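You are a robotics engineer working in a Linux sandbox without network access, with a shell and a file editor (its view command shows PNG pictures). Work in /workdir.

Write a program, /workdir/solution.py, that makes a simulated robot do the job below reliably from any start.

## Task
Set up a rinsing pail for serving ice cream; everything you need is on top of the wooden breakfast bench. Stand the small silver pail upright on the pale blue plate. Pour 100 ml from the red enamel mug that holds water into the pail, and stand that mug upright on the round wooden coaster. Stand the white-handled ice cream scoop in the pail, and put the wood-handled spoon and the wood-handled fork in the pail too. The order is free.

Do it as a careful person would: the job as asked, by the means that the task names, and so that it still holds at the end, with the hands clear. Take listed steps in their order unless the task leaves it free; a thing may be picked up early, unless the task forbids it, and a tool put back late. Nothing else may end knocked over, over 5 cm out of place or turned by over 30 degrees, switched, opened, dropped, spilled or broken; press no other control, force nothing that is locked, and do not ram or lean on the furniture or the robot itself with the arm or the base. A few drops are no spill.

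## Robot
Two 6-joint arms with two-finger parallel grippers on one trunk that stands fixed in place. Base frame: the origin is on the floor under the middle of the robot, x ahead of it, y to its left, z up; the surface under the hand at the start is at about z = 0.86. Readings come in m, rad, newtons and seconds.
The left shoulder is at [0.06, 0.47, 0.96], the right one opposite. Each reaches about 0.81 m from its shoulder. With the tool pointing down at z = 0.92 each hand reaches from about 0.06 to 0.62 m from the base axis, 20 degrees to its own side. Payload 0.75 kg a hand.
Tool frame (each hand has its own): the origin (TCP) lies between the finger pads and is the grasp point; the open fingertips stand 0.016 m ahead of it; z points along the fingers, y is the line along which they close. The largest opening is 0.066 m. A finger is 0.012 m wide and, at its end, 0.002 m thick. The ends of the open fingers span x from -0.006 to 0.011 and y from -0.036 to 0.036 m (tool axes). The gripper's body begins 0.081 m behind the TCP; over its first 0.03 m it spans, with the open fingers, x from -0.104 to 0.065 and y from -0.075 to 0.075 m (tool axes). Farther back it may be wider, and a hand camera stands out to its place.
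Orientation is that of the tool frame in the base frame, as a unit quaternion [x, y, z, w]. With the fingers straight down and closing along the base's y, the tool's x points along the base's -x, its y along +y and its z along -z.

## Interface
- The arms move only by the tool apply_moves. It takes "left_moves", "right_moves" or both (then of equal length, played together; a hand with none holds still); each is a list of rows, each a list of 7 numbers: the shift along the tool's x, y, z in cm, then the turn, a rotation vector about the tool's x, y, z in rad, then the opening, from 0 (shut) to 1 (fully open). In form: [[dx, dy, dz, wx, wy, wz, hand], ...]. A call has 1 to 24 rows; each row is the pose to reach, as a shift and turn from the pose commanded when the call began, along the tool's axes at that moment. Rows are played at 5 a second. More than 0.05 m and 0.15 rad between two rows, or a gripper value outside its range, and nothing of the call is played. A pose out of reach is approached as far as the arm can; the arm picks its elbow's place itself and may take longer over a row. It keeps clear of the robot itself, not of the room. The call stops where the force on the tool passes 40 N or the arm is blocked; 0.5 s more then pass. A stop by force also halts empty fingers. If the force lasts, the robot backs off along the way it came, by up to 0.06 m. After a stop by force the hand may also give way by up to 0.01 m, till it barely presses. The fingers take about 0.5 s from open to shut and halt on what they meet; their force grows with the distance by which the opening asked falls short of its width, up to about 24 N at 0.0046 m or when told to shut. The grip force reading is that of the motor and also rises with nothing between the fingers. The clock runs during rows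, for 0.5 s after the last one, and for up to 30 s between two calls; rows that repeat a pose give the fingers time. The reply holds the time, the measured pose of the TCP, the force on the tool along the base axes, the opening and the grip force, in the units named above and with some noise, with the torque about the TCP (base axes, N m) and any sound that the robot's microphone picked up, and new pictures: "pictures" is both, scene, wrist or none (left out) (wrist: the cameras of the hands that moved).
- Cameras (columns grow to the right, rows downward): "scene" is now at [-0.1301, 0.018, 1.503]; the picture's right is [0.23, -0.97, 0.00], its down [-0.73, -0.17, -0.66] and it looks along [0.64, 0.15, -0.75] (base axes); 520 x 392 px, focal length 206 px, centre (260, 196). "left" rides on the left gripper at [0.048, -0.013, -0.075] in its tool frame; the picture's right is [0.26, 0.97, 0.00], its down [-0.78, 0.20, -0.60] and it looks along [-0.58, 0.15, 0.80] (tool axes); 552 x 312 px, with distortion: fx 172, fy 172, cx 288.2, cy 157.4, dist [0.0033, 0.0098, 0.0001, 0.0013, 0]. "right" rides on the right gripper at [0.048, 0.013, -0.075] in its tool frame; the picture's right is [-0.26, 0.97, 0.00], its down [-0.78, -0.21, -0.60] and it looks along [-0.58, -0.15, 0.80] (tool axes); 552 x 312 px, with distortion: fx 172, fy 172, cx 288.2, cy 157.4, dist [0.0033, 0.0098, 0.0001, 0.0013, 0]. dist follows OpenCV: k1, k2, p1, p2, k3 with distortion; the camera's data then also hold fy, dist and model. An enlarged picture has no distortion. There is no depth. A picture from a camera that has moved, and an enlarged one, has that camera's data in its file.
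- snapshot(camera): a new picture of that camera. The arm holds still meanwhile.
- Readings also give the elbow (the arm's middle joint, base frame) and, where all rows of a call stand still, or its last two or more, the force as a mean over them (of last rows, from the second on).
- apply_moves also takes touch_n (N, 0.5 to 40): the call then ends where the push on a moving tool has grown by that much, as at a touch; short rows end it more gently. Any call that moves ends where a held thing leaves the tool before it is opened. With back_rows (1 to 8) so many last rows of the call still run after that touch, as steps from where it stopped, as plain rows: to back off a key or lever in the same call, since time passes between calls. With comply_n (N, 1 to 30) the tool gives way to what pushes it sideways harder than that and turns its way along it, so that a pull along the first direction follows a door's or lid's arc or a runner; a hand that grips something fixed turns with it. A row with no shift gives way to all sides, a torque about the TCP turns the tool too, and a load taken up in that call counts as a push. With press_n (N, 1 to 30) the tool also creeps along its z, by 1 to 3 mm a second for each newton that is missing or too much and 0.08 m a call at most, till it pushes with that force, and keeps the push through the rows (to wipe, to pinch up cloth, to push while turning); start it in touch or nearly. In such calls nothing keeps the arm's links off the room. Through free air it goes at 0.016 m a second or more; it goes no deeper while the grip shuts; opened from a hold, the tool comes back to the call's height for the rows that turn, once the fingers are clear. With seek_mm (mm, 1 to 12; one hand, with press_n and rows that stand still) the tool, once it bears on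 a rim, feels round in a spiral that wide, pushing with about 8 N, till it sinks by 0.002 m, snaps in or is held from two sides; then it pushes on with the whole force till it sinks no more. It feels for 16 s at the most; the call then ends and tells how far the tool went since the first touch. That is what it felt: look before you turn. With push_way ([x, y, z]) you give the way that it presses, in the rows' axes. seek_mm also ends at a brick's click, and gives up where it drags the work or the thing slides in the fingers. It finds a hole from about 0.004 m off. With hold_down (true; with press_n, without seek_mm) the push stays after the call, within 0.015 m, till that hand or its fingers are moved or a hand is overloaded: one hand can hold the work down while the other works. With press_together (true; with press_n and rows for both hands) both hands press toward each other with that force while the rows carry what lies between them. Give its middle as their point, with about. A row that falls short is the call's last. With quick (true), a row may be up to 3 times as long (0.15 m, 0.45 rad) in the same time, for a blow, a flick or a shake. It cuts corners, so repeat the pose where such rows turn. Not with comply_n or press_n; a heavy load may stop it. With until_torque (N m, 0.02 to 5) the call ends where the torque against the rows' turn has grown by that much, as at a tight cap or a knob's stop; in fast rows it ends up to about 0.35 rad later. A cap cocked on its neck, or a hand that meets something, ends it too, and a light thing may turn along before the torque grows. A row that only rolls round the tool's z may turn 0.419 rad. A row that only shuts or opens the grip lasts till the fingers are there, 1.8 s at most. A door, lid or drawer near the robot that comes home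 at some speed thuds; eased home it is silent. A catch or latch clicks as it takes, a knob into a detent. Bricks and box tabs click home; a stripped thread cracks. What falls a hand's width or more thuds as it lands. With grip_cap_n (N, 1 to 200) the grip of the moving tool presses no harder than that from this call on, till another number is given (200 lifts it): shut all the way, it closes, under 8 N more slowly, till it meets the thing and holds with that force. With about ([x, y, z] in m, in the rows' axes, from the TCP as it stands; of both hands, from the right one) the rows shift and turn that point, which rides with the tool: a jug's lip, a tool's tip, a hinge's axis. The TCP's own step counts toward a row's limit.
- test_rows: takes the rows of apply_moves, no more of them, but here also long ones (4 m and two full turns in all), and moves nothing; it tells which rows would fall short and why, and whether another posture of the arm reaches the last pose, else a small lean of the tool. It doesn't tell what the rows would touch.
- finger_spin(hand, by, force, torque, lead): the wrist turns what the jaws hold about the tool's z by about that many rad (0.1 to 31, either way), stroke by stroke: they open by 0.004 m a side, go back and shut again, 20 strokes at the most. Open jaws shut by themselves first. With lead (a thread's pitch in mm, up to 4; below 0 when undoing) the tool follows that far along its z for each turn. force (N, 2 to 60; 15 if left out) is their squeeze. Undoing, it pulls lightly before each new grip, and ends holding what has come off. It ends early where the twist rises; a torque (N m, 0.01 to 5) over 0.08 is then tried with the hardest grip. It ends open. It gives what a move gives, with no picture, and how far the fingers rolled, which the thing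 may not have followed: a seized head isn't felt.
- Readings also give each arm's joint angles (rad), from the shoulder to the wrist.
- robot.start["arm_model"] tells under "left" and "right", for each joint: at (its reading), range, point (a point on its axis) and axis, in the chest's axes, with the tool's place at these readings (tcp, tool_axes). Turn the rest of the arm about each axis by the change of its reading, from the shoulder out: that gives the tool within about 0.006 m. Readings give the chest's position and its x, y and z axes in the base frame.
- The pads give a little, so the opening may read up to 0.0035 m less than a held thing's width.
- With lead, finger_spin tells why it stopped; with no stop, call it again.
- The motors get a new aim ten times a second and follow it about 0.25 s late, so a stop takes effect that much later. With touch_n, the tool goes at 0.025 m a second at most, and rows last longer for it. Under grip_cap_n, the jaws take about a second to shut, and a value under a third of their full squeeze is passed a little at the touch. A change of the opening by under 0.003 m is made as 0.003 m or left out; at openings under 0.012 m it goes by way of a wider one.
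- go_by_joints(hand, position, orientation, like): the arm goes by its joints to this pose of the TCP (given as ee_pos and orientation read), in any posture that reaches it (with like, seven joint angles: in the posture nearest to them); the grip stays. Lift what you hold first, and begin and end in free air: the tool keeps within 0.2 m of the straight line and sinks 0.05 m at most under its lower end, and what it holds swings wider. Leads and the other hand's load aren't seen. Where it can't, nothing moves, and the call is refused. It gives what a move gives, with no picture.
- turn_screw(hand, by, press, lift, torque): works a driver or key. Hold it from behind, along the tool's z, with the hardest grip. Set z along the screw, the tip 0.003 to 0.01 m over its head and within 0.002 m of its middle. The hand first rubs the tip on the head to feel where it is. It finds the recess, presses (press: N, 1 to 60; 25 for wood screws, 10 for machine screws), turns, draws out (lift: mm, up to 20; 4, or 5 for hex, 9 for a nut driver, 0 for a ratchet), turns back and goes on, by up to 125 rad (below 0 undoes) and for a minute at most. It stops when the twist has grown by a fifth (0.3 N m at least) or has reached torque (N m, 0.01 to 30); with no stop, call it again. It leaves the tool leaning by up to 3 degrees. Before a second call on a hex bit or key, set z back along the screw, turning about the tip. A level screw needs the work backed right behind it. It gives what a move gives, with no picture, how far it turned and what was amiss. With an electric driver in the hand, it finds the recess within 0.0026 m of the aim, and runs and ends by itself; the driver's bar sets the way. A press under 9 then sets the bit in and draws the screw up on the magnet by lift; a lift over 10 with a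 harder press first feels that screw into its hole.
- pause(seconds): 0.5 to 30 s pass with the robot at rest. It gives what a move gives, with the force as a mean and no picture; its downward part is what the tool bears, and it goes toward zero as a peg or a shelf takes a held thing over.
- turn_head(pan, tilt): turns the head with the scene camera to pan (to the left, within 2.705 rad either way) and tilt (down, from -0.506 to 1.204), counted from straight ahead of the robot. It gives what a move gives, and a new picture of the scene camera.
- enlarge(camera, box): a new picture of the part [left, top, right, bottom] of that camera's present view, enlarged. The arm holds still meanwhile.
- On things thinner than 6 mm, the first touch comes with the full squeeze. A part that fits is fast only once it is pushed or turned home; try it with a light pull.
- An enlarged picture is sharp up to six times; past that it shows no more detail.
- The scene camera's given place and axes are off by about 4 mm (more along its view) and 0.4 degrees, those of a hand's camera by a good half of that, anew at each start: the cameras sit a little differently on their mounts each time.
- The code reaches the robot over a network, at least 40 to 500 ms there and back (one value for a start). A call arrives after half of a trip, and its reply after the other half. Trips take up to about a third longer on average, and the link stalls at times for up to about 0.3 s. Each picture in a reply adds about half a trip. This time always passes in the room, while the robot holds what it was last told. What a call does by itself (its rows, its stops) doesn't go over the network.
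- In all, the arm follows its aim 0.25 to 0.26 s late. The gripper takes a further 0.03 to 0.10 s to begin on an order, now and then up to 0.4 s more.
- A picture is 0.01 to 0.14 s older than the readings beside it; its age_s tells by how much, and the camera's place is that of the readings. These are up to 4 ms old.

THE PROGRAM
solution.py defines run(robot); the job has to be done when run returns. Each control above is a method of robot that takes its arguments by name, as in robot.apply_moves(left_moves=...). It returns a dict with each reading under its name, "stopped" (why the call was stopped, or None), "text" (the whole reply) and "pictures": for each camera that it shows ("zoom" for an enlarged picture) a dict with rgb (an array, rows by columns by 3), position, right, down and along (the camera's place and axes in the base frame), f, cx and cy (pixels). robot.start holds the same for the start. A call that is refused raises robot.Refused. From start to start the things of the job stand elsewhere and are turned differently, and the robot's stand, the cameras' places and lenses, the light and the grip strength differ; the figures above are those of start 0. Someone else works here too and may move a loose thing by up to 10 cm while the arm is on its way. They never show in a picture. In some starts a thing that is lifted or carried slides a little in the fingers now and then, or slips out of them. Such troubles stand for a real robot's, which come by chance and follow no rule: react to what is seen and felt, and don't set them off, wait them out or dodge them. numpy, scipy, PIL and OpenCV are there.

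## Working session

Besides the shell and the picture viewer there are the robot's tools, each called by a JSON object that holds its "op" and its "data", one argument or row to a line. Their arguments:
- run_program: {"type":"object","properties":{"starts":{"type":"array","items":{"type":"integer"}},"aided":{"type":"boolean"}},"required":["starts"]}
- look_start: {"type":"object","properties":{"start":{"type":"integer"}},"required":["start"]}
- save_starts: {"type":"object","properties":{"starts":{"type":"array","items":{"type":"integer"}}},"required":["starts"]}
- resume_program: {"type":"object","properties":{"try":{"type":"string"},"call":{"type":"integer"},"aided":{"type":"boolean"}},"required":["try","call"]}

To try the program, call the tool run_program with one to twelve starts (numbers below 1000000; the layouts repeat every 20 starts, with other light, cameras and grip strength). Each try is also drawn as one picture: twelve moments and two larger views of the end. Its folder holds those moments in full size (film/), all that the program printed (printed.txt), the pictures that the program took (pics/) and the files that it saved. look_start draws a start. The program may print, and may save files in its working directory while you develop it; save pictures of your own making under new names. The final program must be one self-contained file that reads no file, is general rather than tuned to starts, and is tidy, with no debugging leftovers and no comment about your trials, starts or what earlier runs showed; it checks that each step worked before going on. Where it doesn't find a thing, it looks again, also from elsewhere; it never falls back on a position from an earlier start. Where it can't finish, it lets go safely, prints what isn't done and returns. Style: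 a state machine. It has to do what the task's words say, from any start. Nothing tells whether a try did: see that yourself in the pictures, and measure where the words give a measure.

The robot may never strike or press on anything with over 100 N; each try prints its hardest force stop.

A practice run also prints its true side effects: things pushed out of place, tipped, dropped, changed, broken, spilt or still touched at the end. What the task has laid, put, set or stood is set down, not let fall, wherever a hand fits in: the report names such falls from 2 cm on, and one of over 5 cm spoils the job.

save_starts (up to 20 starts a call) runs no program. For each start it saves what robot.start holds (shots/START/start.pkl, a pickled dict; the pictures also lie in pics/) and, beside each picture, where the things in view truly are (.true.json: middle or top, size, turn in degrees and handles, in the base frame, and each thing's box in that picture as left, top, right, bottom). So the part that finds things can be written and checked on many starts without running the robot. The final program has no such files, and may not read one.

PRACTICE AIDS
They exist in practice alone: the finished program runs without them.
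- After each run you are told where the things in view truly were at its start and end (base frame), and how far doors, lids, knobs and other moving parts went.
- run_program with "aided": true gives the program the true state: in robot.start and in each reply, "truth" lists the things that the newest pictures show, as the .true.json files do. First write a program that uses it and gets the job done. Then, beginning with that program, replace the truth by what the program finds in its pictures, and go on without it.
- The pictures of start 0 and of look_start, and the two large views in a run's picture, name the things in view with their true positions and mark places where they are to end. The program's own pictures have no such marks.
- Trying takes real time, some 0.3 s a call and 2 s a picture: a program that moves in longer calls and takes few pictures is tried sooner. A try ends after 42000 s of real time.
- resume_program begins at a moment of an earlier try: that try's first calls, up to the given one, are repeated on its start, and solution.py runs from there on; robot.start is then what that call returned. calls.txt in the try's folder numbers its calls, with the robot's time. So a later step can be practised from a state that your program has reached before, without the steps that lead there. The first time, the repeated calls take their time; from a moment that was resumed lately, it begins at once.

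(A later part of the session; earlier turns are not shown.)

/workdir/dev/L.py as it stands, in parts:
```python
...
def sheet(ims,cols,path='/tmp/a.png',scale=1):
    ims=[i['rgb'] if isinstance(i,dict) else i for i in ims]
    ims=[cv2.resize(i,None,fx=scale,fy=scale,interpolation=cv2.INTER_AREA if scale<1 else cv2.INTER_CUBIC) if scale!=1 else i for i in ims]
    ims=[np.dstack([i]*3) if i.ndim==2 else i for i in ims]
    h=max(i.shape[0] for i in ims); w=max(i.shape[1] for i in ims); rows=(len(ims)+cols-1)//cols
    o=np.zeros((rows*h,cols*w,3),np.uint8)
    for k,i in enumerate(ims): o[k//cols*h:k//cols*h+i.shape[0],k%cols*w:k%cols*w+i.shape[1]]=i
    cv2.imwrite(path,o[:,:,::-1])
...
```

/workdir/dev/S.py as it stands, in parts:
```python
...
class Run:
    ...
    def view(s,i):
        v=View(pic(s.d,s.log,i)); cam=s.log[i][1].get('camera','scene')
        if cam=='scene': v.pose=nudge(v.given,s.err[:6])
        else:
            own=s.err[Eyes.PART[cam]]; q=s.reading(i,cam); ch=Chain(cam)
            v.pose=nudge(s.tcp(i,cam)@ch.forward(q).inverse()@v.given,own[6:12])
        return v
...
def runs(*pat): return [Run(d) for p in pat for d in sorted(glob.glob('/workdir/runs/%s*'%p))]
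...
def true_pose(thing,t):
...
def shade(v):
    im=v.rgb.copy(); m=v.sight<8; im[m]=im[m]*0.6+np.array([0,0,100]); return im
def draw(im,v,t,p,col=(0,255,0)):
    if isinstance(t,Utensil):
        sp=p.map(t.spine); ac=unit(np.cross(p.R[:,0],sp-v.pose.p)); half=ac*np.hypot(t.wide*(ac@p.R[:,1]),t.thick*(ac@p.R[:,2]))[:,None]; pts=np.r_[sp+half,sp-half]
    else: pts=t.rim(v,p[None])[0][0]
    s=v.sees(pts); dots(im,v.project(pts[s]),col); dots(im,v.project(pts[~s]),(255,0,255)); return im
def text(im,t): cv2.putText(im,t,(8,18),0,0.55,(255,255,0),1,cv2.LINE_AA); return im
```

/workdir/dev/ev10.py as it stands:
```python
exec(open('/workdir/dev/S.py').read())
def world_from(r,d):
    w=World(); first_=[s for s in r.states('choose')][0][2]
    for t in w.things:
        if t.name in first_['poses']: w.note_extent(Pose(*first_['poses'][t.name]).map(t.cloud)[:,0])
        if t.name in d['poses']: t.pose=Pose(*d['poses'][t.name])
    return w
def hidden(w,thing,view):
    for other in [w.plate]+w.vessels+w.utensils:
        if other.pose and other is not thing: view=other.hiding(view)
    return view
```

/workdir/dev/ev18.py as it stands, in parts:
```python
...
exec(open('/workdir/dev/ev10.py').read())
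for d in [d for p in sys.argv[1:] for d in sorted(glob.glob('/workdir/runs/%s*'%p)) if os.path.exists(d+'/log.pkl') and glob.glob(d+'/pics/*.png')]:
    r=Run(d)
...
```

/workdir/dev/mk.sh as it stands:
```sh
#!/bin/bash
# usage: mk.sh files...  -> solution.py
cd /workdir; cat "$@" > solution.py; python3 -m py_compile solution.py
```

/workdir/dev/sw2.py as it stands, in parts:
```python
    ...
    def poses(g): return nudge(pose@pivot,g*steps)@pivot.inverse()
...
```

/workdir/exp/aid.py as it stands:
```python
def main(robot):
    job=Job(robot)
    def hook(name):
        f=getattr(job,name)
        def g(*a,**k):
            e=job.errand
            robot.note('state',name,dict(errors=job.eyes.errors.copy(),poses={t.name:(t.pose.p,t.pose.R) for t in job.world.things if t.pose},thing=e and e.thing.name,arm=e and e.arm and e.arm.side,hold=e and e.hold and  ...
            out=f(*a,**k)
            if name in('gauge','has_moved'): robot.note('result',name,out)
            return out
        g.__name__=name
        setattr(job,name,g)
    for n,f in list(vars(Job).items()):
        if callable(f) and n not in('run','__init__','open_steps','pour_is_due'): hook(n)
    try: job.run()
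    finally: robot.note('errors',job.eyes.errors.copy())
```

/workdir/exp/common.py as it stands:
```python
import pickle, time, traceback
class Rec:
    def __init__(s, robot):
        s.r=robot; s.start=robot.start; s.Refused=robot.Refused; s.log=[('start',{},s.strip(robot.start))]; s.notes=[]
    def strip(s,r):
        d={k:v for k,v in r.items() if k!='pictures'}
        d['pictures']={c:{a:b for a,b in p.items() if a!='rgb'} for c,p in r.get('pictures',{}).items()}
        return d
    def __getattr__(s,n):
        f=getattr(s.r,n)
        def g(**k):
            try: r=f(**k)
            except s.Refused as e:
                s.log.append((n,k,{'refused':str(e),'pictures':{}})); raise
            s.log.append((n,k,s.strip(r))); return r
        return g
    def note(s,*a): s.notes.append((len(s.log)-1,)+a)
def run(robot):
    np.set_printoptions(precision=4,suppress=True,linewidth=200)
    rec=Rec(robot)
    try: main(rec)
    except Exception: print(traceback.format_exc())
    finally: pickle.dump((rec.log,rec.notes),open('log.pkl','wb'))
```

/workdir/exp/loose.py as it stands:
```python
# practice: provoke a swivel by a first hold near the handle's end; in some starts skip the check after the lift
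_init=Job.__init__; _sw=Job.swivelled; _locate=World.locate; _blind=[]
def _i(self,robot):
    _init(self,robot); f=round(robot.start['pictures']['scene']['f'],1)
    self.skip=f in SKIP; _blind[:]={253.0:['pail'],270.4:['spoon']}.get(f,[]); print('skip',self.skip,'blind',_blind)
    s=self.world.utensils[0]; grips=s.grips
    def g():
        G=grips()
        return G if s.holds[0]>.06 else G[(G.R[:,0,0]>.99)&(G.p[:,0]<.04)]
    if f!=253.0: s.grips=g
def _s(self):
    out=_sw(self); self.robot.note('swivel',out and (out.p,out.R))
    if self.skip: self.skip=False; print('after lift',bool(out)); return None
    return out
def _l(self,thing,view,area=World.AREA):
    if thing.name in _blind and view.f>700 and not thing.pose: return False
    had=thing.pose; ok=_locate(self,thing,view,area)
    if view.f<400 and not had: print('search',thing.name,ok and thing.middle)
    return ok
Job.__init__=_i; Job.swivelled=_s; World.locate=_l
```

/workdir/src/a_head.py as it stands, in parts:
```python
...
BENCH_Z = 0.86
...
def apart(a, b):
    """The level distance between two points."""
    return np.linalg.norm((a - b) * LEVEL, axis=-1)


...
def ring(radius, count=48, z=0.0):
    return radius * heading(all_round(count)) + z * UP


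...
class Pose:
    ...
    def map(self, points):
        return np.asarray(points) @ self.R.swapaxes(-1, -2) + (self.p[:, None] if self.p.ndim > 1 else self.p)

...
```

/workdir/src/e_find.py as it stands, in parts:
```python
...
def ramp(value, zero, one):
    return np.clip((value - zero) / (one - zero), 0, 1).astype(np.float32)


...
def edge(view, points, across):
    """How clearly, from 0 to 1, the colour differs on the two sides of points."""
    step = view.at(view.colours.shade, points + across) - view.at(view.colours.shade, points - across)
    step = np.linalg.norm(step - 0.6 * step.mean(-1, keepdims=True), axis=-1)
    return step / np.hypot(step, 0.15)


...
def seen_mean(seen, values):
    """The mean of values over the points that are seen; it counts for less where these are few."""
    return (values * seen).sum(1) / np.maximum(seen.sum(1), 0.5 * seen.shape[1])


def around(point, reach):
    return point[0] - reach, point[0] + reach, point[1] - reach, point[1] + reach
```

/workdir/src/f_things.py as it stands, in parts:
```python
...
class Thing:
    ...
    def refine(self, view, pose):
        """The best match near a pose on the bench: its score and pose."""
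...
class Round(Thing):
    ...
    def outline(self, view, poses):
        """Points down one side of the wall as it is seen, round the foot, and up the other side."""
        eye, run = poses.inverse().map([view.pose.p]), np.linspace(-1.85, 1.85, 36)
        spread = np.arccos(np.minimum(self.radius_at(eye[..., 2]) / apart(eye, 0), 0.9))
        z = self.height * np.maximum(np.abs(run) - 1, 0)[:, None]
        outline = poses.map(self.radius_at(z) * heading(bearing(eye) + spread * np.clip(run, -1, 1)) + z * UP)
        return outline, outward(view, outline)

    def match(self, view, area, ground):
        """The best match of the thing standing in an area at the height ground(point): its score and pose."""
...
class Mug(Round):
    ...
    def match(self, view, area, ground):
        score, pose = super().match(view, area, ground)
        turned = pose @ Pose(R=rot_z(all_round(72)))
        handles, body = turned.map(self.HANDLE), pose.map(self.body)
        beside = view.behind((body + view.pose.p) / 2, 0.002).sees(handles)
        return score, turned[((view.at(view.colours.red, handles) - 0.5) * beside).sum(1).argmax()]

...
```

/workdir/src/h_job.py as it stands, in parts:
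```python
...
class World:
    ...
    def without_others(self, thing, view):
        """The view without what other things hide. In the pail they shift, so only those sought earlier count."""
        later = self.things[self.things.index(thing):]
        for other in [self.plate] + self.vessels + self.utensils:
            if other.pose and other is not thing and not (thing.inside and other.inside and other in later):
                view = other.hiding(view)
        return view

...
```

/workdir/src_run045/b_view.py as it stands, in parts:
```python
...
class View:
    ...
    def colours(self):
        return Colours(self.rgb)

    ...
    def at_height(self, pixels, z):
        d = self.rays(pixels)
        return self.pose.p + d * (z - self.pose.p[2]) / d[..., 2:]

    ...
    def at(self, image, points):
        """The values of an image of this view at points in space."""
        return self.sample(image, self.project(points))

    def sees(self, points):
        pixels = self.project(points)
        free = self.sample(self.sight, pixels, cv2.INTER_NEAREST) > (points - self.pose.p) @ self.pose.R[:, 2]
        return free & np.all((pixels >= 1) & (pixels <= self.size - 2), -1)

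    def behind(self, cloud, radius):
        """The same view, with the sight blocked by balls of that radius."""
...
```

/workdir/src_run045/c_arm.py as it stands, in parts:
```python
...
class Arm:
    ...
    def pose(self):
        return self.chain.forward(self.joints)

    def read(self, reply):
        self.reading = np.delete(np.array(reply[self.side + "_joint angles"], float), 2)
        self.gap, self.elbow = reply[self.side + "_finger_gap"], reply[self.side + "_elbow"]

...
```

```bash
cd /workdir && sed -i '1a SKIP=(239.3,213.0)' exp/loose.py && dev/mk.sh src/*.py exp/loose.py exp/common.py exp/aid.py
```

```text
(no output)
```

{"op": "run_program", "data": {
  "starts": [1104,2024,1125,1118,2028],
  "aided": true
}}

```text
start 1104: the program ran to its end; ended at 552 s after 286 calls; force stops 0; side effects: none; picture: runs/048_start1104/film.png
truly, at the start (base frame, m): ice pail middle [0.38, 0.02, 0.91], turned 90.0 degrees; dessert plate middle [0.34, 0.2, 0.866], turned 90.0 degrees; enamel camping mug middle [0.368, 0.408, 0.897], turned -64.0 degrees; birch coaster middle [0.361, 0.622, 0.864], turned 75.0 degrees; ice cream scoop middle [0.255, 0.466, 0.873], turned -86.0 degrees; wood-handled spoon middle [0.218, 0.002, 0.864], turned 2.0 degrees; wood-handled fork middle [0.271, -0.147, 0.864], turned -82.0 degrees; enamel water jug middle [0.523, -0.38, 0.945], turned -150.0 degrees; batter jug middle [0.533, -0.618, 0.92], turned -110.0 degrees; halved orange middle [0.508, 0.345, 0.892], turned -150.0 degrees; walnut middle [0.488, 0.482, 0.881], turned 130.0 degrees; walnut middle [0.518, 0.466, 0.881], turned -20.0 degrees; halved orange middle [0.508, 0.255, 0.892], turned 170.0 degrees; walnut middle [0.516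, 0.501, 0.881], turned 80.0 degrees; walnut middle [0.549, 0.483, 0.881], turned -170.0 degrees; nut dish middle [0.535, 0.51, 0.872], turned 90.0 degrees
truly, at the end (base frame, m): ice pail middle [0.343, 0.201, 0.923], turned 80.0 degrees; dessert plate middle [0.34, 0.2, 0.866], turned 90.0 degrees; enamel camping mug middle [0.363, 0.607, 0.906], turned -75.0 degrees; birch coaster middle [0.361, 0.622, 0.864], turned 75.0 degrees; ice cream scoop middle [0.371, 0.219, 0.95], turned -110.0 degrees; wood-handled spoon middle [0.323, 0.19, 0.942], turned -8.0 degrees; wood-handled fork middle [0.338, 0.179, 0.944], turned 7.0 degrees
truly, parts that move: breakfast bench third top drawer slides from 0 (shut) to 710 (open) mm: 0 at the start, 0 to 0 on the way, 0 at the end; coffee mill crank turns from 0 (shut) to 360 (open) degrees: 0 at the start, 0 to 0 on the way, 0 at the end; waffle iron lid turns from 0 (shut) to 100 (open) degrees: -0 at the start, -0 to -0 on the way, -0 at the end
skip False blind []
The scoop swivels in the fingers and is taken anew.
The rinsing pail is set up, with about 102 ml of water.

start 2024: the program ran to its end; ended at 776 s after 429 calls; force stops 0; side effects: none; picture: runs/048_start2024/film.png
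truly, at the start (base frame, m): ice pail middle [0.38, 0.02, 0.91], turned 90.0 degrees; dessert plate middle [0.34, 0.2, 0.866], turned 90.0 degrees; enamel camping mug middle [0.368, 0.408, 0.897], turned -64.0 degrees; birch coaster middle [0.361, 0.622, 0.864], turned 75.0 degrees; ice cream scoop middle [0.255, 0.466, 0.873], turned -86.0 degrees; wood-handled spoon middle [0.218, 0.002, 0.864], turned 2.0 degrees; wood-handled fork middle [0.271, -0.147, 0.864], turned -82.0 degrees; enamel water jug middle [0.523, -0.38, 0.945], turned -150.0 degrees; walnut middle [0.488, 0.482, 0.881], turned 130.0 degrees; batter jug middle [0.533, -0.618, 0.92], turned -110.0 degrees; halved orange middle [0.508, 0.345, 0.892], turned -150.0 degrees; walnut middle [0.518, 0.466, 0.881], turned -20.0 degrees; walnut middle [0.516, 0.501, 0.881], turned 80.0 degrees; halved orange middle [0.508, 0.255, 0.892], turned 170.0 degrees; walnut middle [0.549, 0.483, 0.881], turned -170.0 degrees; nut dish middle [0.535, 0.51, 0.872], turned 90.0 degrees
truly, at the end (base frame, m): ice pail middle [0.344, 0.202, 0.923], turned 120.0 degrees; dessert plate middle [0.34, 0.2, 0.866], turned 90.0 degrees; enamel camping mug middle [0.367, 0.608, 0.906], turned -60.0 degrees; birch coaster middle [0.361, 0.622, 0.864], turned 75.0 degrees; ice cream scoop middle [0.369, 0.219, 0.948], turned -115.0 degrees; wood-handled spoon middle [0.218, 0.002, 0.864], turned 2.0 degrees; wood-handled fork middle [0.327, 0.177, 0.946], turned 165.0 degrees
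truly, parts that move: coffee brewer switch turns from 0 (shut) to 50 (open) degrees: -0 at the start, -0 to -0 on the way, -0 at the end; breakfast bench third top drawer slides from 0 (shut) to 710 (open) mm: 0 at the start, 0 to 0 on the way, 0 at the end; waffle iron lid turns from 0 (shut) to 100 (open) degrees: -0 at the start, -0 to -0 on the way, -0 at the end; waffle iron switch turns from 0 (shut) to 50 (open) degrees: -0 at the start, -0 to -0 on the way, -0 at the end; coffee mill crank turns from 0 (shut) to 360 (open) degrees: 0 at the start, 0 to 0 on the way, 0 at the end
skip False blind ['spoon']
search spoon False
search spoon False
search spoon False
search spoon False
search spoon False
search spoon False
search spoon False
search spoon False
search spoon False
search spoon False
search spoon False
search spoon False
search spoon False
search spoon False
search spoon False
search spoon False
search spoon False
search spoon False
search spoon False
search spoon False
search spoon False
search spoon False
search spoon False
search spoon False
The scoop swivels in the fingers and is taken anew.
Not done: the spoon is not in the pail; the spoon cannot be seen.

start 1125: the program ran to its end; ended at 653 s after 307 calls; force stops 0; side effects: none; picture: runs/048_start1125/film.png
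truly, at the start (base frame, m): ice pail middle [0.43, -0.03, 0.91], turned 90.0 degrees; dessert plate middle [0.39, 0.15, 0.866], turned 90.0 degrees; enamel camping mug middle [0.446, 0.354, 0.897], turned 88.0 degrees; birch coaster middle [0.42, 0.568, 0.864], turned -40.0 degrees; ice cream scoop middle [0.287, 0.386, 0.873], turned 88.0 degrees; wood-handled spoon middle [0.287, -0.254, 0.864], turned 45.0 degrees; wood-handled fork middle [0.345, -0.147, 0.864], turned -86.0 degrees; enamel water jug middle [0.573, -0.43, 0.945], turned -150.0 degrees; halved orange middle [0.558, 0.205, 0.892], turned 170.0 degrees; halved orange middle [0.558, 0.295, 0.892], turned -150.0 degrees; batter jug middle [0.583, -0.668, 0.92], turned -110.0 degrees; stoneware mug middle [0.561, 0.025, 0.905], turned -120.0 degrees; small cutting board middle [0.6, 0.25, 0.867], turned 90.0 degrees; walnut middle [0.538, 0.432, 0.881], turned 130.0 degrees; ground coffee jar middle [0.57, -0.23, 0.903], turned -90.0 degrees
truly, at the end (base frame, m): ice pail middle [0.39, 0.147, 0.923], turned 75.0 degrees; dessert plate middle [0.39, 0.15, 0.866], turned 90.0 degrees; enamel camping mug middle [0.4, 0.562, 0.906], turned -165.0 degrees; birch coaster middle [0.42, 0.568, 0.864], turned -40.0 degrees; ice cream scoop middle [0.37, 0.133, 0.947], turned 58.0 degrees; wood-handled spoon middle [0.404, 0.151, 0.935], turned -33.0 degrees
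truly, parts that move: waffle iron switch turns from 0 (shut) to 50 (open) degrees: -0 at the start, -0 to -0 on the way, -0 at the end; breakfast bench third top drawer slides from 0 (shut) to 710 (open) mm: 0 at the start, 0 to 0 on the way, 0 at the end; coffee mill crank turns from 0 (shut) to 360 (open) degrees: 0 at the start, 0 to 0 on the way, 0 at the end
skip True blind []
after lift False
The rinsing pail is set up, with about 101 ml of water.

start 1118: the program ran to its end; ended at 481 s after 241 calls; force stops 0; side effects: none; picture: runs/048_start1118/film.png
truly, at the start (base frame, m): ice pail middle [0.43, -0.03, 0.91], turned 90.0 degrees; dessert plate middle [0.337, 0.158, 0.866], turned -93.0 degrees; enamel camping mug middle [0.43, 0.348, 0.897], turned 90.0 degrees; birch coaster middle [0.42, 0.495, 0.864], turned -31.0 degrees; ice cream scoop middle [0.31, 0.439, 0.873], turned 95.0 degrees; wood-handled spoon middle [0.371, -0.226, 0.864], turned 38.0 degrees; wood-handled fork middle [0.336, -0.095, 0.864], turned 90.0 degrees; enamel water jug middle [0.573, -0.43, 0.945], turned -150.0 degrees; halved orange middle [0.558, 0.295, 0.892], turned -150.0 degrees; halved orange middle [0.558, 0.205, 0.892], turned 170.0 degrees; walnut middle [0.538, 0.432, 0.881], turned 130.0 degrees; walnut middle [0.568, 0.416, 0.881], turned -20.0 degrees; batter jug middle [0.583, -0.668, 0.92], turned -110.0 degrees; small cutting board middle [0.6, 0.25, 0.867], turned 90.0 degrees; walnut middle [0.566, 0.451, 0.881], turned 80.0 degrees; walnut middle [0.599, 0.433, 0.881], turned -170.0 degrees
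truly, at the end (base frame, m): ice pail middle [0.342, 0.159, 0.923], turned 126.0 degrees; dessert plate middle [0.337, 0.158, 0.866], turned -93.0 degrees; enamel camping mug middle [0.42, 0.512, 0.906], turned 90.0 degrees; birch coaster middle [0.42, 0.495, 0.864], turned -31.0 degrees; ice cream scoop middle [0.37, 0.164, 0.949], turned -132.0 degrees; wood-handled spoon middle [0.332, 0.142, 0.951], turned 103.0 degrees; wood-handled fork middle [0.339, 0.133, 0.945], turned 12.0 degrees
truly, parts that move: breakfast bench third top drawer slides from 0 (shut) to 710 (open) mm: 0 at the start, 0 to 0 on the way, 0 at the end; coffee mill crank turns from 0 (shut) to 360 (open) degrees: 0 at the start, 0 to 0 on the way, 0 at the end
skip True blind []
after lift False
The rinsing pail is set up, with about 98 ml of water.

start 2028: the program ran to its end; ended at 587 s after 323 calls; force stops 0; side effects: none; picture: runs/048_start2028/film.png
truly, at the start (base frame, m): ice pail middle [0.48, 0.02, 0.91], turned 90.0 degrees; dessert plate middle [0.44, 0.2, 0.866], turned 90.0 degrees; enamel camping mug middle [0.48, 0.398, 0.897], turned 90.0 degrees; birch coaster middle [0.396, 0.575, 0.864], turned 107.0 degrees; ice cream scoop middle [0.36, 0.41, 0.873], turned 90.0 degrees; wood-handled spoon middle [0.343, -0.149, 0.864], turned 122.0 degrees; wood-handled fork middle [0.386, -0.045, 0.864], turned 90.0 degrees; halved orange middle [0.608, 0.255, 0.892], turned 170.0 degrees; enamel water jug middle [0.623, -0.38, 0.945], turned -150.0 degrees; halved orange middle [0.608, 0.345, 0.892], turned -150.0 degrees; batter jug middle [0.633, -0.618, 0.92], turned -110.0 degrees; walnut middle [0.588, 0.482, 0.881], turned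 130.0 degrees
truly, at the end (base frame, m): ice pail middle [0.442, 0.201, 0.923], turned 91.0 degrees; dessert plate middle [0.44, 0.2, 0.866], turned 90.0 degrees; enamel camping mug middle [0.379, 0.576, 0.906], turned -180.0 degrees; birch coaster middle [0.396, 0.575, 0.864], turned 107.0 degrees; ice cream scoop middle [0.469, 0.22, 0.95], turned -102.0 degrees; wood-handled spoon middle [0.425, 0.189, 0.937], turned 167.0 degrees; wood-handled fork middle [0.453, 0.182, 0.943], turned 53.0 degrees
truly, parts that move: breakfast bench third top drawer slides from 0 (shut) to 710 (open) mm: 0 at the start, 0 to 0 on the way, 0 at the end; breakfast bench second top drawer slides from 0 (shut) to 710 (open) mm: 0 at the start, 0 to 0 on the way, 0 at the end; coffee mill crank turns from 0 (shut) to 360 (open) degrees: 0 at the start, 0 to 0 on the way, 0 at the end
skip False blind ['pail']
search pail False
search pail False
search pail [0.4222 0.2765 0.923 ]
Setback in approach: the pail has been moved
The rinsing pail is set up, with about 98 ml of water.
```

```bash
cd /workdir && export OMP_NUM_THREADS=1 OPENBLAS_NUM_THREADS=1 && cat > /tmp/z.py <<'E'
exec(open('/workdir/dev/ev10.py').read())
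ims=[]
for name,k,sl in(('048_start2024',6,slice(3,7)),('048_start2028',2,slice(0,4))):
    r=runs(name)[0]; I=[i for i in r.pics() if r.kind(i)[1]==300]
    for i in I[sl]:
        d=r.state_at(i)[2]; r.err=d['errors']; w=world_from(r,d); t=w.things[k]; t.pose=None; v=w.without_others(t,r.mview(i)); spot=v.at_height(v.size/2,BENCH_Z); a=around(spot,.2)
        s,p=t.match(v,(spot[0]-.15,)+a[1:],w.ground)
        ims.append(text(draw(shade(v),v,t,p),'%s %d %.2f'%(name[-4:],i,s)))
sheet(ims,3)
E
python3 /tmp/z.py
```

```text
(no output)
```

View /tmp/a.png

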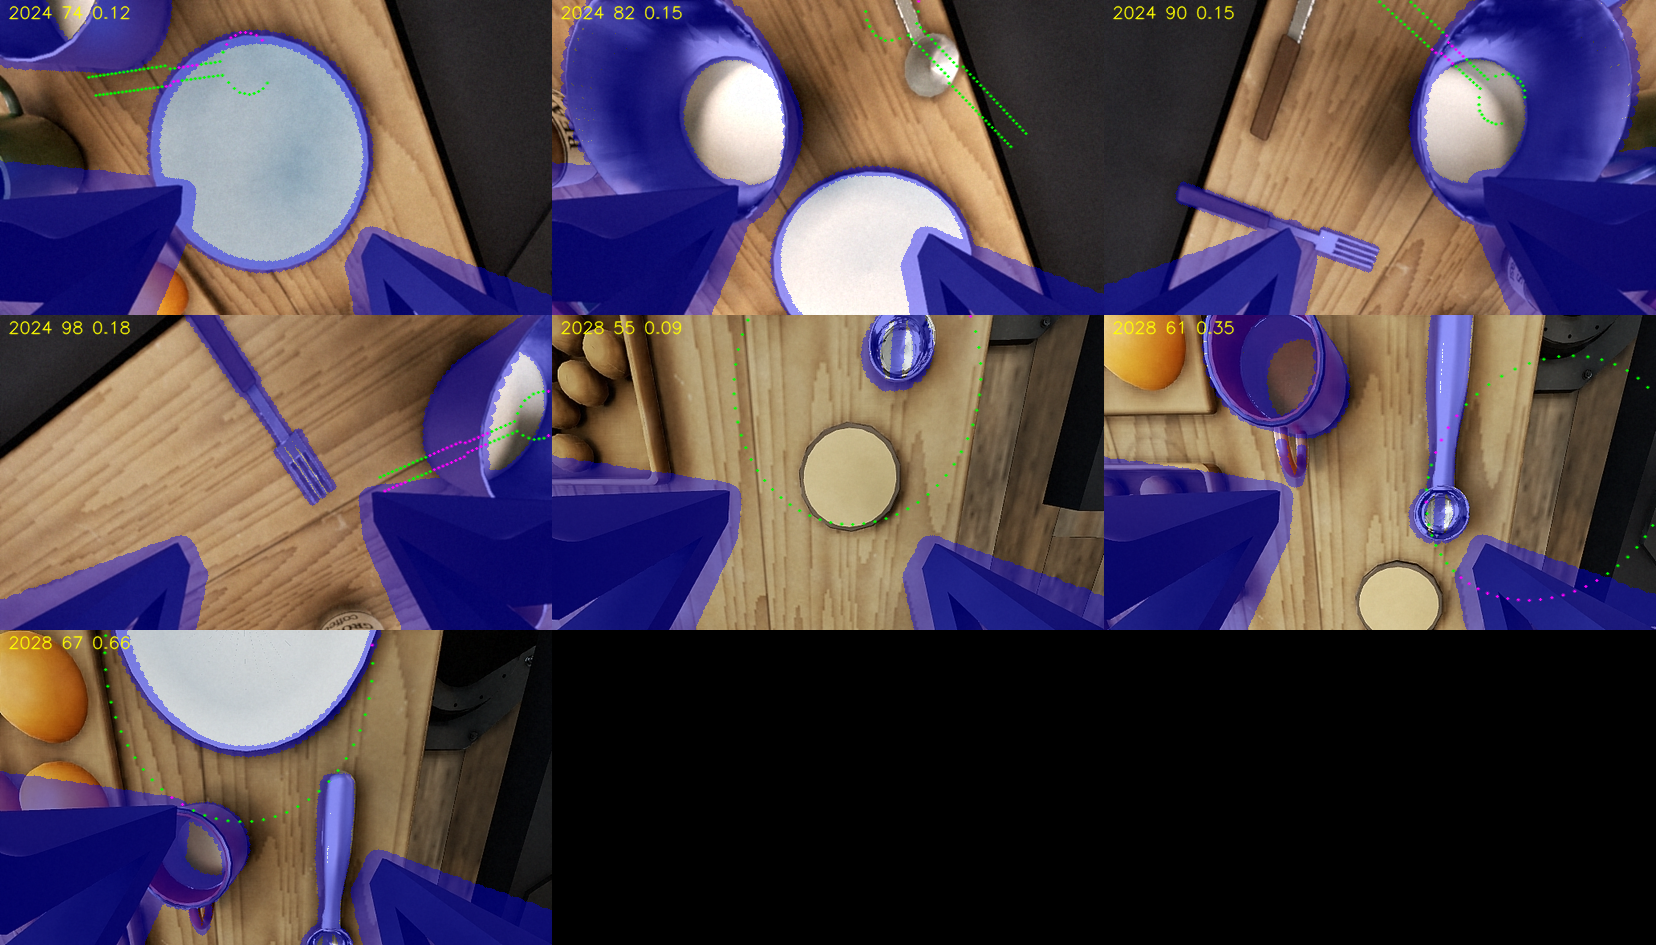

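```bash
cd /workdir && export OMP_NUM_THREADS=1 OPENBLAS_NUM_THREADS=1 && cat > dev/ev19.py <<'E'
# pail score from above: true (confirm + search views) and false (search views), variants
exec(open('/workdir/dev/ev10.py').read())
def variant(ks,top,wood=0):
    class P(Pail):
        def score(self, view, poses, slack):
            (c,o),(c2,o2)=self.rim(view, poses), self.outline(view, poses)
            rim=seen_mean(view.sees(c),edge(view,c,slack*o)); outline=seen_mean(view.sees(c2),edge(view,c2,slack*o2))
            inside = poses.map(np.concatenate([ring(k * self.radius, 30, self.height) for k in ks]))
            grey = seen_mean(view.sees(inside), view.at(1-view.colours.wood if wood else view.colours.grey, inside))
            share = 0.3 * (apart(view.pose.p, poses.p[0]) > 3 * self.radius)
            return rim ** (1 - share) * outline ** share * ramp(grey, 0, top)
    return P()
V=[variant([.8],.6),variant([.5,.8],.5),variant([.92],.5),variant([.92],.7,1),variant([.95],.7,1)]
TR,FA=[],[]
for d in [d for p in sys.argv[1:] for d in sorted(glob.glob('/workdir/runs/%s*'%p)) if os.path.exists(d+'/log.pkl') and glob.glob(d+'/pics/*.png')]:
    r=Run(d); S=r.states()
    for i in [i for i in r.pics() if i>44 and r.kind(i)[0]!='scene' and 'picno' in r.log[i][2]]:
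        st=r.state_at(i); srch=r.kind(i)[1]==300
        if not srch and not (st[1]=='confirm' and st[2]['thing']=='pail'): continue
        r.err=st[2]['errors']; w=world_from(r,st[2]); v=r.mview(i); tp=true_pose(w.pail,r.truth_at(i)['pail']); w.pail.pose=tp
        if srch: v=w.without_others(w.pail,v)
        if v.sees(w.pail.top+ring(.0675)).mean()>(.5 if srch else .25):
            TR.append(([t.refine(v,tp)[0] for t in V],r.name,i,srch))
        if srch:
            h=v.behind((w.pail.points+v.pose.p)/2,.004); spot=v.at_height(v.size/2,BENCH_Z); a=around(spot,.2); e=r.T['pail']['centre'][0]-.21
            FA.append(([t.match(h,(max(e,a[0]),)+a[1:],w.ground)[0] for t in V],r.name,i))
for name,L,sg in(('confirm',[x for x in TR if not x[3]],1),('search true',[x for x in TR if x[3]],1),('false',FA,-1)):
    A=np.array([x[0] for x in L]); print(name,len(A)); print((sg*np.sort(sg*A,0))[:7].T.round(2),np.median(A,0).round(2))
E
python3 dev/ev19.py 029 03 044 046 048
```

```text
confirm 112
[[0.48 0.51 0.56 0.7  0.71 0.72 0.72]
 [0.29 0.33 0.56 0.7  0.71 0.71 0.72]
 [0.54 0.56 0.56 0.7  0.71 0.72 0.72]
 [0.45 0.51 0.53 0.7  0.71 0.71 0.72]
 [0.42 0.44 0.52 0.69 0.71 0.71 0.71]] [0.87 0.87 0.87 0.87 0.86]
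search true 22
[[0.84 0.86 0.89 0.89 0.9  0.9  0.9 ]
 [0.84 0.86 0.89 0.89 0.9  0.9  0.9 ]
 [0.84 0.86 0.89 0.89 0.9  0.9  0.9 ]
 [0.84 0.86 0.89 0.89 0.9  0.9  0.9 ]
 [0.84 0.86 0.89 0.89 0.9  0.9  0.9 ]] [0.91 0.91 0.91 0.91 0.91]
false 96
[[0.75 0.75 0.73 0.72 0.7  0.67 0.65]
 [0.75 0.75 0.73 0.72 0.7  0.67 0.66]
 [0.73 0.68 0.67 0.65 0.64 0.62 0.61]
 [0.73 0.71 0.66 0.65 0.64 0.64 0.63]
 [0.73 0.69 0.68 0.67 0.64 0.64 0.64]] [0.4  0.41 0.41 0.43 0.42]
```

```bash
cd /workdir && ls && wc -l src/*.py exp/*.py && cat src/h_job.py
```

```text
__pycache__
dev
exp
pics
runs
shots
solution.py
src
src_run028
src_run031
src_run034
src_run039
src_run042
src_run045
start0
   158 src/a_head.py
   105 src/b_view.py
   148 src/c_arm.py
   171 src/d_eyes.py
    78 src/e_find.py
   333 src/f_things.py
   234 src/g_plan.py
   412 src/h_job.py
    16 exp/aid.py
    10 exp/blind.py
    23 exp/common.py
    19 exp/drop.py
     7 exp/dropmug.py
    29 exp/e1.py
    25 exp/e2.py
     5 exp/e3.py
    74 exp/e4.py
     4 exp/final_run.py
    13 exp/inj.py
     2 exp/inj2.py
    21 exp/loose.py
    17 exp/p1.py
    15 exp/p2.py
    13 exp/setup.py
     5 exp/short.py
    57 exp/simple.py
    29 exp/sw1.py
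    16 exp/verify.py
  2039 total


# ---------------------------------------------------------------- the job

class World:
    """Where the things were last seen."""

    AREA = (0.12, 0.64, -0.6, 0.8)

    def __init__(self):
        self.mats = self.plate, self.coaster = [Plate(), Coaster()]
        self.vessels = self.pail, self.mug = [Pail(), Mug()]
        self.utensils = make_utensils()
        self.things = self.mats + self.vessels + self.utensils
        self.edge, self.front, self.back = self.AREA[0], np.inf, 0.0

    @property
    def lane(self):
        """The x of the middle of the bench's free strip."""
        return self.back - 0.13

    def ground(self, points):
        """The height of what bears a thing at these points."""
        mats = [mat.height * (apart(points, mat.top) < mat.radius) for mat in self.mats if mat.pose]
        return sum(mats, np.full(points.shape[:-1], BENCH_Z))

    def space(self, *left_out):
        return Space([thing for thing in self.things if thing.pose and thing not in left_out], self.back)

    def without_others(self, thing, view):
        """The view without what other things hide. In the pail they shift, so only those sought earlier count."""
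        later = self.things[self.things.index(thing):]
        for other in [self.plate] + self.vessels + self.utensils:
            if other.pose and other is not thing and not (thing.inside and other.inside and other in later):
                view = other.hiding(view)
        return view

    def locate(self, thing, view, area=AREA):
        """Looks for a thing in a picture and notes where it is. False if it is not there."""
        view = self.without_others(thing, view)
        found, enough = False, thing.enough
        if thing.inside:
            score, pose = thing.match_inside(view, self.pail)
            enough = max(1.2 * enough, score + 0.1)
            if score > (1.0 if thing.lost else 0.72) * thing.enough:
                thing.pose, found = pose, True
                view = thing.hiding(view)
        elif thing in self.mats and thing.pose:
            found = any(vessel.pose and apart(vessel.top, thing.top) < thing.radius for vessel in self.vessels)
        far = min(area[1], self.back + 0.02) if thing.pose else area[1]
        score, pose = thing.match(view, (max(area[0], self.edge), far, *area[2:]), self.ground)
        if score >= enough and not (found and apart(pose.p, thing.pose.p) < 0.009):
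            if not thing.pose:
                self.note_extent(pose.map(thing.cloud)[:, 0])
            thing.pose, found = pose, True
        return found

    def note_edge(self, view):
        """Notes the x at which the bench's wood begins."""
        points = Grid(self.AREA[0], 0.4, -0.3, 0.4, 0.004).points(BENCH_Z)
        wood = (view.at(view.colours.wood, points) * view.sees(points)).mean(1)
        self.edge = points[np.argmax(wood > 0.4), 0, 0] - 0.01

    def note_extent(self, x):
        """Where the job's things were laid out, the bench is free; the other things stand behind them."""
        self.front, self.back = min(self.front, x.mean()), max(self.back, x.max() + 0.015)

    def done(self, thing, goal):
        if thing.hollow and thing.pose and goal.pose:
            return apart(thing.top, goal.top) < 0.3 * goal.radius
        return thing.inside


class Job:
    """The state machine: each state is a method that returns the next one."""

    MOST_ATTEMPTS, MOST_SETBACKS = 7, 30

    def __init__(self, robot):
        self.robot = robot
        self.arms = Arm(robot, "left"), Arm(robot, "right")
        self.eyes, self.world = Eyes(robot, self.arms), World()
        world = self.world
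        self.steps = [(world.pail, world.plate), (world.mug, world.coaster)] + [(u, world.pail) for u in world.utensils]
        self.errand, self.missing = None, list(world.things)
        self.attempts, self.setbacks = collections.Counter(), 0
        self.filling = self.content = self.surplus = None  # ml in the mug: before pouring, now, and to stay in it
        self.tilted = self.poured = self.check_is_due = False
        self.spilt = 0.0

    def run(self):
        state = self.prepare
        while state:
            try:
                state = state()
            except (Setback, self.robot.Refused) as trouble:
                print("Setback in %s: %s" % (state.__name__, trouble))
                state = self.recover

    # States

    def prepare(self):
        """Calibrates cameras and arms, and finds the bench."""
        for arm in self.arms:
            arm.jump(arm.PARK)
        self.eyes.turn_head(*self.eyes.HEAD)
        self.eyes.bench = self.eyes.survey()
        for arm in self.arms:
            usable = 0
            for posture in self.eyes.POSTURES:
                arm.swing(posture)
                usable += self.eyes.calibrate(arm)
            arm.jump(arm.PARK)
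            if not usable:
                raise Setback("the %s camera could not be calibrated" % arm.side)
        self.world.note_edge(self.eyes.bench)
        return self.inspect

    def inspect(self):
        """Finds all things anew, which also shows whether the last step has worked."""
        self.errand, self.missing = None, sorted(self.world.things, key=lambda thing: thing.inside)
        for _ in range(2):
            if self.missing:
                self.eyes.bench = view = self.eyes.survey()
                self.missing = [thing for thing in self.missing if not self.world.locate(thing, view)]
        return self.search if self.missing else self.choose

    def search(self):
        """Looks for missing things through the hands' cameras."""
        world = self.world
        spots = [thing.middle for thing in self.missing if thing.pose]
        for spot in spots + [np.array([world.edge + 0.15, y, BENCH_Z]) for y in np.linspace(0.56, -0.28, 8)]:
            if any(self.attempts[thing] < self.MOST_ATTEMPTS for thing in self.missing):
                view = self.look_down(spot, slant=0.0, focal=300)
                sought = [thing for thing in world.things if thing.inside or thing in self.missing]
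                found = [thing for thing in sought if world.locate(thing, view, around(spot, 0.2))]
                self.missing = [thing for thing in self.missing if thing not in found]
        self.attempts.update(3 * self.missing)
        for thing in world.things:
            thing.lost = thing in self.missing
        return self.choose

    def choose(self):
        """Plans the first open step that can be done."""
        world = self.world
        if self.check_is_due and world.done(world.mug, world.coaster):
            return self.check_pour
        for thing, goal in self.open_steps():
            if thing in self.missing or goal in self.missing or self.attempts[thing] >= self.MOST_ATTEMPTS:
                continue
            whim = 0.25 * self.attempts[thing]
            errand = (Errand if thing.hollow else Insertion)(thing, goal, world, self.arms).plan(whim)
            if errand.cost > 4.6:
                errand = min(errand, Relay(errand).plan(whim), key=lambda each: each.cost)
            if np.isfinite(errand.cost):
                self.errand = errand
                self.attempts[thing] += 1
                return self.measure if thing is world.mug and not (self.tilted or thing.fallen) else self.approach
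        return self.finish

    def measure(self):
        """Reads the water level in the standing mug, through a hand's camera if the head's does not show it."""
        mug = self.world.mug
        view = self.eyes.close_up(mug.top, 2400)
        self.content = mug.water(view, mug.refine(view, mug.pose)[1]) or self.gauge()
        if self.content is None:
            raise Setback("the water level cannot be seen")
        if self.filling and self.filling - self.content > GAUGE_ERROR_ML:
            self.spilt += self.filling - self.content
        self.filling, self.surplus = self.content, self.content - WANTED_ML
        return self.approach

    def check_pour(self):
        """Reads what is left in the mug; if that is too much, it has to be tilted again, and a little farther."""
        self.check_is_due = False
        self.content = self.gauge()
        if self.content and self.content > max(self.filling - WANTED_ML, 0) + GAUGE_ERROR_ML:
            self.poured, self.surplus = False, self.surplus - GAUGE_ERROR_ML / 3
        return self.choose

    def approach(self):
        """Brings the open hand over the thing and then round it, looking each time whether it is still there."""
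        errand = self.errand
        arm, thing = errand.arm, errand.thing
        arm.opening = thing.opening / arm.MAX_GAP
        self.travel(arm, errand.hover(errand.grasp))
        self.eyes.calibrate(arm)
        self.confirm(arm, thing)
        near = errand.hover(errand.grasp).toward(errand.grasp, 0.4 if thing.height > 0.015 else 0.65)
        arm.line(near, speed=0.06)
        arm.settle(near)
        self.confirm(arm, thing)
        if thing.height > 0.015:
            arm.line(errand.grasp, speed=0.04)
        else:
            arm.line(errand.grasp.shifted(0.006 * UP), speed=0.04)
            arm.land(errand.grasp, 0.013)
        if not thing.hollow:
            self.confirm(arm, thing)
        return self.take

    def take(self):
        """Shuts the fingers and lifts the thing."""
        errand = self.errand
        arm, thing, grasp = errand.arm, errand.thing, errand.grasp
        arm.grip(thing.wall + 0.009)
        arm.grip(0, 3)
        if not (0.9 if thing.round_handle else 0.55) * thing.wall < arm.gap < thing.wall + 0.007:
            raise Setback("the fingers have missed the %s" % thing.name)
        squeeze = grasp.R[:, 1] * (grasp.R[:, 1] @ (arm.pose.p - grasp.p))
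        errand.hold = arm.pose.inverse() @ thing.pose.shifted(squeeze)
        errand.held, arm.loaded, arm.least_gap = True, thing.hollow, min(0.7 * thing.wall, 0.92 * arm.gap)
        arm.line(arm.pose.shifted(0.025 * UP), speed=0.05)
        if not thing.hollow:
            arm.line(arm.pose.shifted(0.03 * UP), speed=0.07)
        if self.swivelled():
            print("The %s swivels in the fingers and is taken anew." % thing.name)
            thing.hold_firmer()
            return self.put_back
        return self.pour if self.pour_is_due() else self.carry

    def pour(self):
        """Tilts the mug over the pail until only the surplus stays in it."""
        mug, pour = self.world.mug, Pour(self.errand, self.world.pail)
        self.bear(pour.tool(0.0, pour.side))
        if self.has_moved(self.world.pail):
            return self.pour
        self.tilted = True
        pour.run(mug.tilt_keeping(self.content) - 0.12, mug.tilt_keeping(self.surplus))
        self.content, self.poured, self.check_is_due = None, True, True
        return self.carry

    def carry(self):
        """Takes the thing to its goal and lowers it there."""
        errand = self.errand
        release = errand.release()
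        self.bear(release.shifted(errand.entry(release @ errand.hold)))
        if self.has_moved(errand.goal):
            return self.carry
        if isinstance(errand, Insertion):
            self.insert(release)
        else:
            self.set_down(release)
        return self.let_go

    def put_back(self):
        """Returns the thing to where it was taken from."""
        self.bear(self.errand.grasp.shifted(0.03 * UP))
        self.set_down(self.errand.grasp)
        return self.let_go

    def let_go(self):
        """Opens the hand and takes the arm out of the way."""
        errand = self.errand
        arm, thing = errand.arm, errand.thing
        errand.held, arm.loaded, arm.least_gap = False, False, -1.0
        if not arm.opening:
            arm.grip(thing.wall + 0.009)
        arm.grip(thing.opening)
        ways_out = [arm.pose.backed(0.05), arm.pose.shifted(0.04 * UP), arm.pose]
        arm.line(max(ways_out, key=lambda pose: min(0, arm.chain.room(arm.chain.inverse(pose)))), speed=0.06)
        self.park(arm)
        return self.inspect

    def recover(self):
        """Decides how to go on after a setback."""
        errand = self.errand
        self.setbacks += 1 if errand else 5
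        if self.setbacks > self.MOST_SETBACKS and all(arm.opening for arm in self.arms):
            return self.finish
        if errand is None:
            return self.choose if self.world.back else self.prepare
        errand.setbacks += 1
        arm = errand.arm
        if not errand.held or arm.gap < arm.EMPTY_GAP or errand.setbacks > 6:
            errand.thing.fallen |= errand.held
            return self.let_go
        if arm.gap < arm.least_gap:
            arm.least_gap = arm.EMPTY_GAP
            errand.hold = errand.hold.shifted(0.022 * errand.thing.hollow * UP)
            if errand.thing is not self.world.pail:
                return self.put_back
        elif errand.setbacks < 2 and self.pour_is_due():
            return self.pour
        return self.carry if errand.setbacks < 4 else self.put_back

    def finish(self):
        """Tells what is not done."""
        undone = ["the %s is not %s the %s" % (thing.name, "on" if thing.hollow else "in", goal.name)
                  for thing, goal in self.steps if not self.world.done(thing, goal)]
        undone += ["the %s cannot be seen" % thing.name for thing in self.missing]
        if not self.poured:
            undone.append("the water is not poured in full")
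        elif self.content is None:
            undone.append("the poured amount is not checked")
        elif abs(self.filling - self.content - WANTED_ML) > TOLERANCE_ML:
            undone.append("about %.0f ml have left the mug, not %.0f" % (self.filling - self.content, WANTED_ML))
        if self.spilt:
            undone.append("about %.0f ml were spilt" % self.spilt)
        if undone:
            print("Not done: %s." % "; ".join(undone))
        else:
            print("The rinsing pail is set up, with about %.0f ml of water." % (self.filling - self.content))

    # Checks and motions that the states share

    def open_steps(self):
        return [(thing, goal) for thing, goal in self.steps
                if not self.world.done(thing, goal) or thing is self.world.mug and not self.poured]

    def pour_is_due(self):
        """A mug that has fallen may have lost water and may lean: it first goes to the coaster, to be read there."""
        mug = self.world.mug
        return self.errand.thing is mug and not (self.poured or mug.fallen or self.world.pail in self.missing)

    def confirm(self, arm, thing):
        """Makes sure through the hand's camera that a thing is where it was; less strictly with each attempt."""
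        score, pose = thing.refine(arm.blocking(self.eyes.hand_view(arm)), thing.pose)
        shift = (self.errand.grasp.inverse() @ pose @ self.errand.hold.inverse()).p
        leeway = 0.8 + 0.2 * self.attempts[thing]
        if score * leeway < (0.6 if thing.hollow else 0.22) or np.linalg.norm(shift / (0.018, 0.011, 0.018)) > leeway:
            raise Setback("the %s has been moved" % thing.name)

    def has_moved(self, goal):
        """Looks past the arm and its load whether the goal has clearly left its place, and notes the new one."""
        load = copy.copy(self.errand.thing)
        load.pose = self.errand.arm.pose @ self.errand.hold
        view = self.world.without_others(goal, load.hiding(self.eyes.unblocked(self.eyes.close_up(goal.middle, 800))))
        in_place = goal.score(view, goal.pose[None], 0.003)[0]
        score, pose = goal.match(view, around(goal.top, 0.12), self.world.ground)
        moved = apart(pose.p, goal.pose.p) > 0.009 and score > 1.4 * max(goal.enough, in_place)
        if moved:
            goal.pose = pose
        return moved

    def swivelled(self):
        """Looks whether a round handle has swivelled in the fingers, and gives the thing's pose if so."""
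        arm, thing, hold = self.errand.arm, self.errand.thing, self.errand.hold
        if not thing.round_handle:
            return None
        view = self.eyes.close_up((arm.pose @ hold).map(thing.cloud.mean(0)), 800)
        return thing.swivelled(self.eyes.unblocked(view), arm.pose, hold)

    def gauge(self):
        """The millilitres in the standing mug as a hand's camera sees them, or None."""
        mug = self.world.mug
        view = self.look_down(mug.top, slant=0.7, focal=700)
        score, pose = mug.match(view, around(mug.top, 0.03), self.world.ground)
        return mug.water(view, pose) if score > mug.enough else None

    def look_down(self, spot, slant, focal):
        """Fetches a picture of a spot with the nearer hand's camera, looking about slant rad off the vertical."""
        arm = min(self.arms, key=lambda each: apart(each.chain.shoulder, spot))
        tools, slants = self.eyes.lookouts(arm, spot)
        costs = strain(arm, tools) + self.world.space().cost(tools.map(hand_cloud(arm.MAX_GAP)))
        if not np.isfinite(costs.min()):
            raise Setback("there is no place to look from")
        arm.opening = 1.0
        self.travel(arm, tools[np.argmin(costs + 8 * np.abs(slants - slant))])
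        view = self.eyes.unblocked(self.eyes.hand_view(arm, spot, focal))
        self.park(arm)
        return view

    def travel(self, arm, target, load=None, hold=Pose()):
        end = arm.solve(target)
        arm.swing(end, best_arch(arm, end, self.world, load, hold))

    def park(self, arm):
        self.travel(arm, arm.chain.forward(arm.PARK + (0.1, 0, 0, 0, 0, 0)))
        arm.jump(arm.PARK)

    def bear(self, target):
        """Brings the loaded tool to a pose; a vessel stays upright and goes just over what is in its way."""
        errand = self.errand
        arm, thing, hold = errand.arm, errand.thing, errand.hold
        if thing.hollow:
            space, start, end = self.world.space(thing), arm.pose @ hold, target @ hold
            for z in max(start.p[2], end.p[2]) + np.arange(0, 0.16, 0.005):
                lifted, arrived = (pose.shifted((z - pose.p[2]) * UP) for pose in (start, end))
                way = lifted.toward(arrived, np.linspace(0, 1, 20))
                if space.clearance(way.map(thing.cloud)).min() > errand.RISE - 0.002:
                    break
            arm.line(lifted @ hold.inverse(), hold, speed=0.07)
            arm.line(arrived @ hold.inverse(), hold, speed=0.08, turn=0.4)
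            arm.line(target, speed=0.06)
        else:
            self.travel(arm, target, thing, hold)
        arm.settle(target)

    def set_down(self, release):
        arm, thing = self.errand.arm, self.errand.thing
        arm.line(release.shifted(0.015 * UP), speed=0.04)
        arm.land(release, 0.03)
        thing.pose, thing.fallen = release @ self.errand.hold, False

    def insert(self, release):
        arm, thing = self.errand.arm, self.errand.thing
        above, dangling = arm.pose, self.swivelled()
        if dangling:
            self.errand.hold, self.errand.dangling = above.inverse() @ dangling, True
            raise Setback("the %s has swivelled in the fingers" % thing.name)
        try:
            arm.line(release, speed=0.045)
            if arm.pose.p[2] > release.p[2] + 0.009 + 0.005 * self.errand.setbacks:
                raise Setback("the %s has met something in the pail" % thing.name)
        except Setback:
            if arm.gap > arm.least_gap:
                arm.line(above, speed=0.06)
            else:
                thing.pose = release @ self.errand.hold
            raise
        thing.pose = release @ self.errand.hold
```

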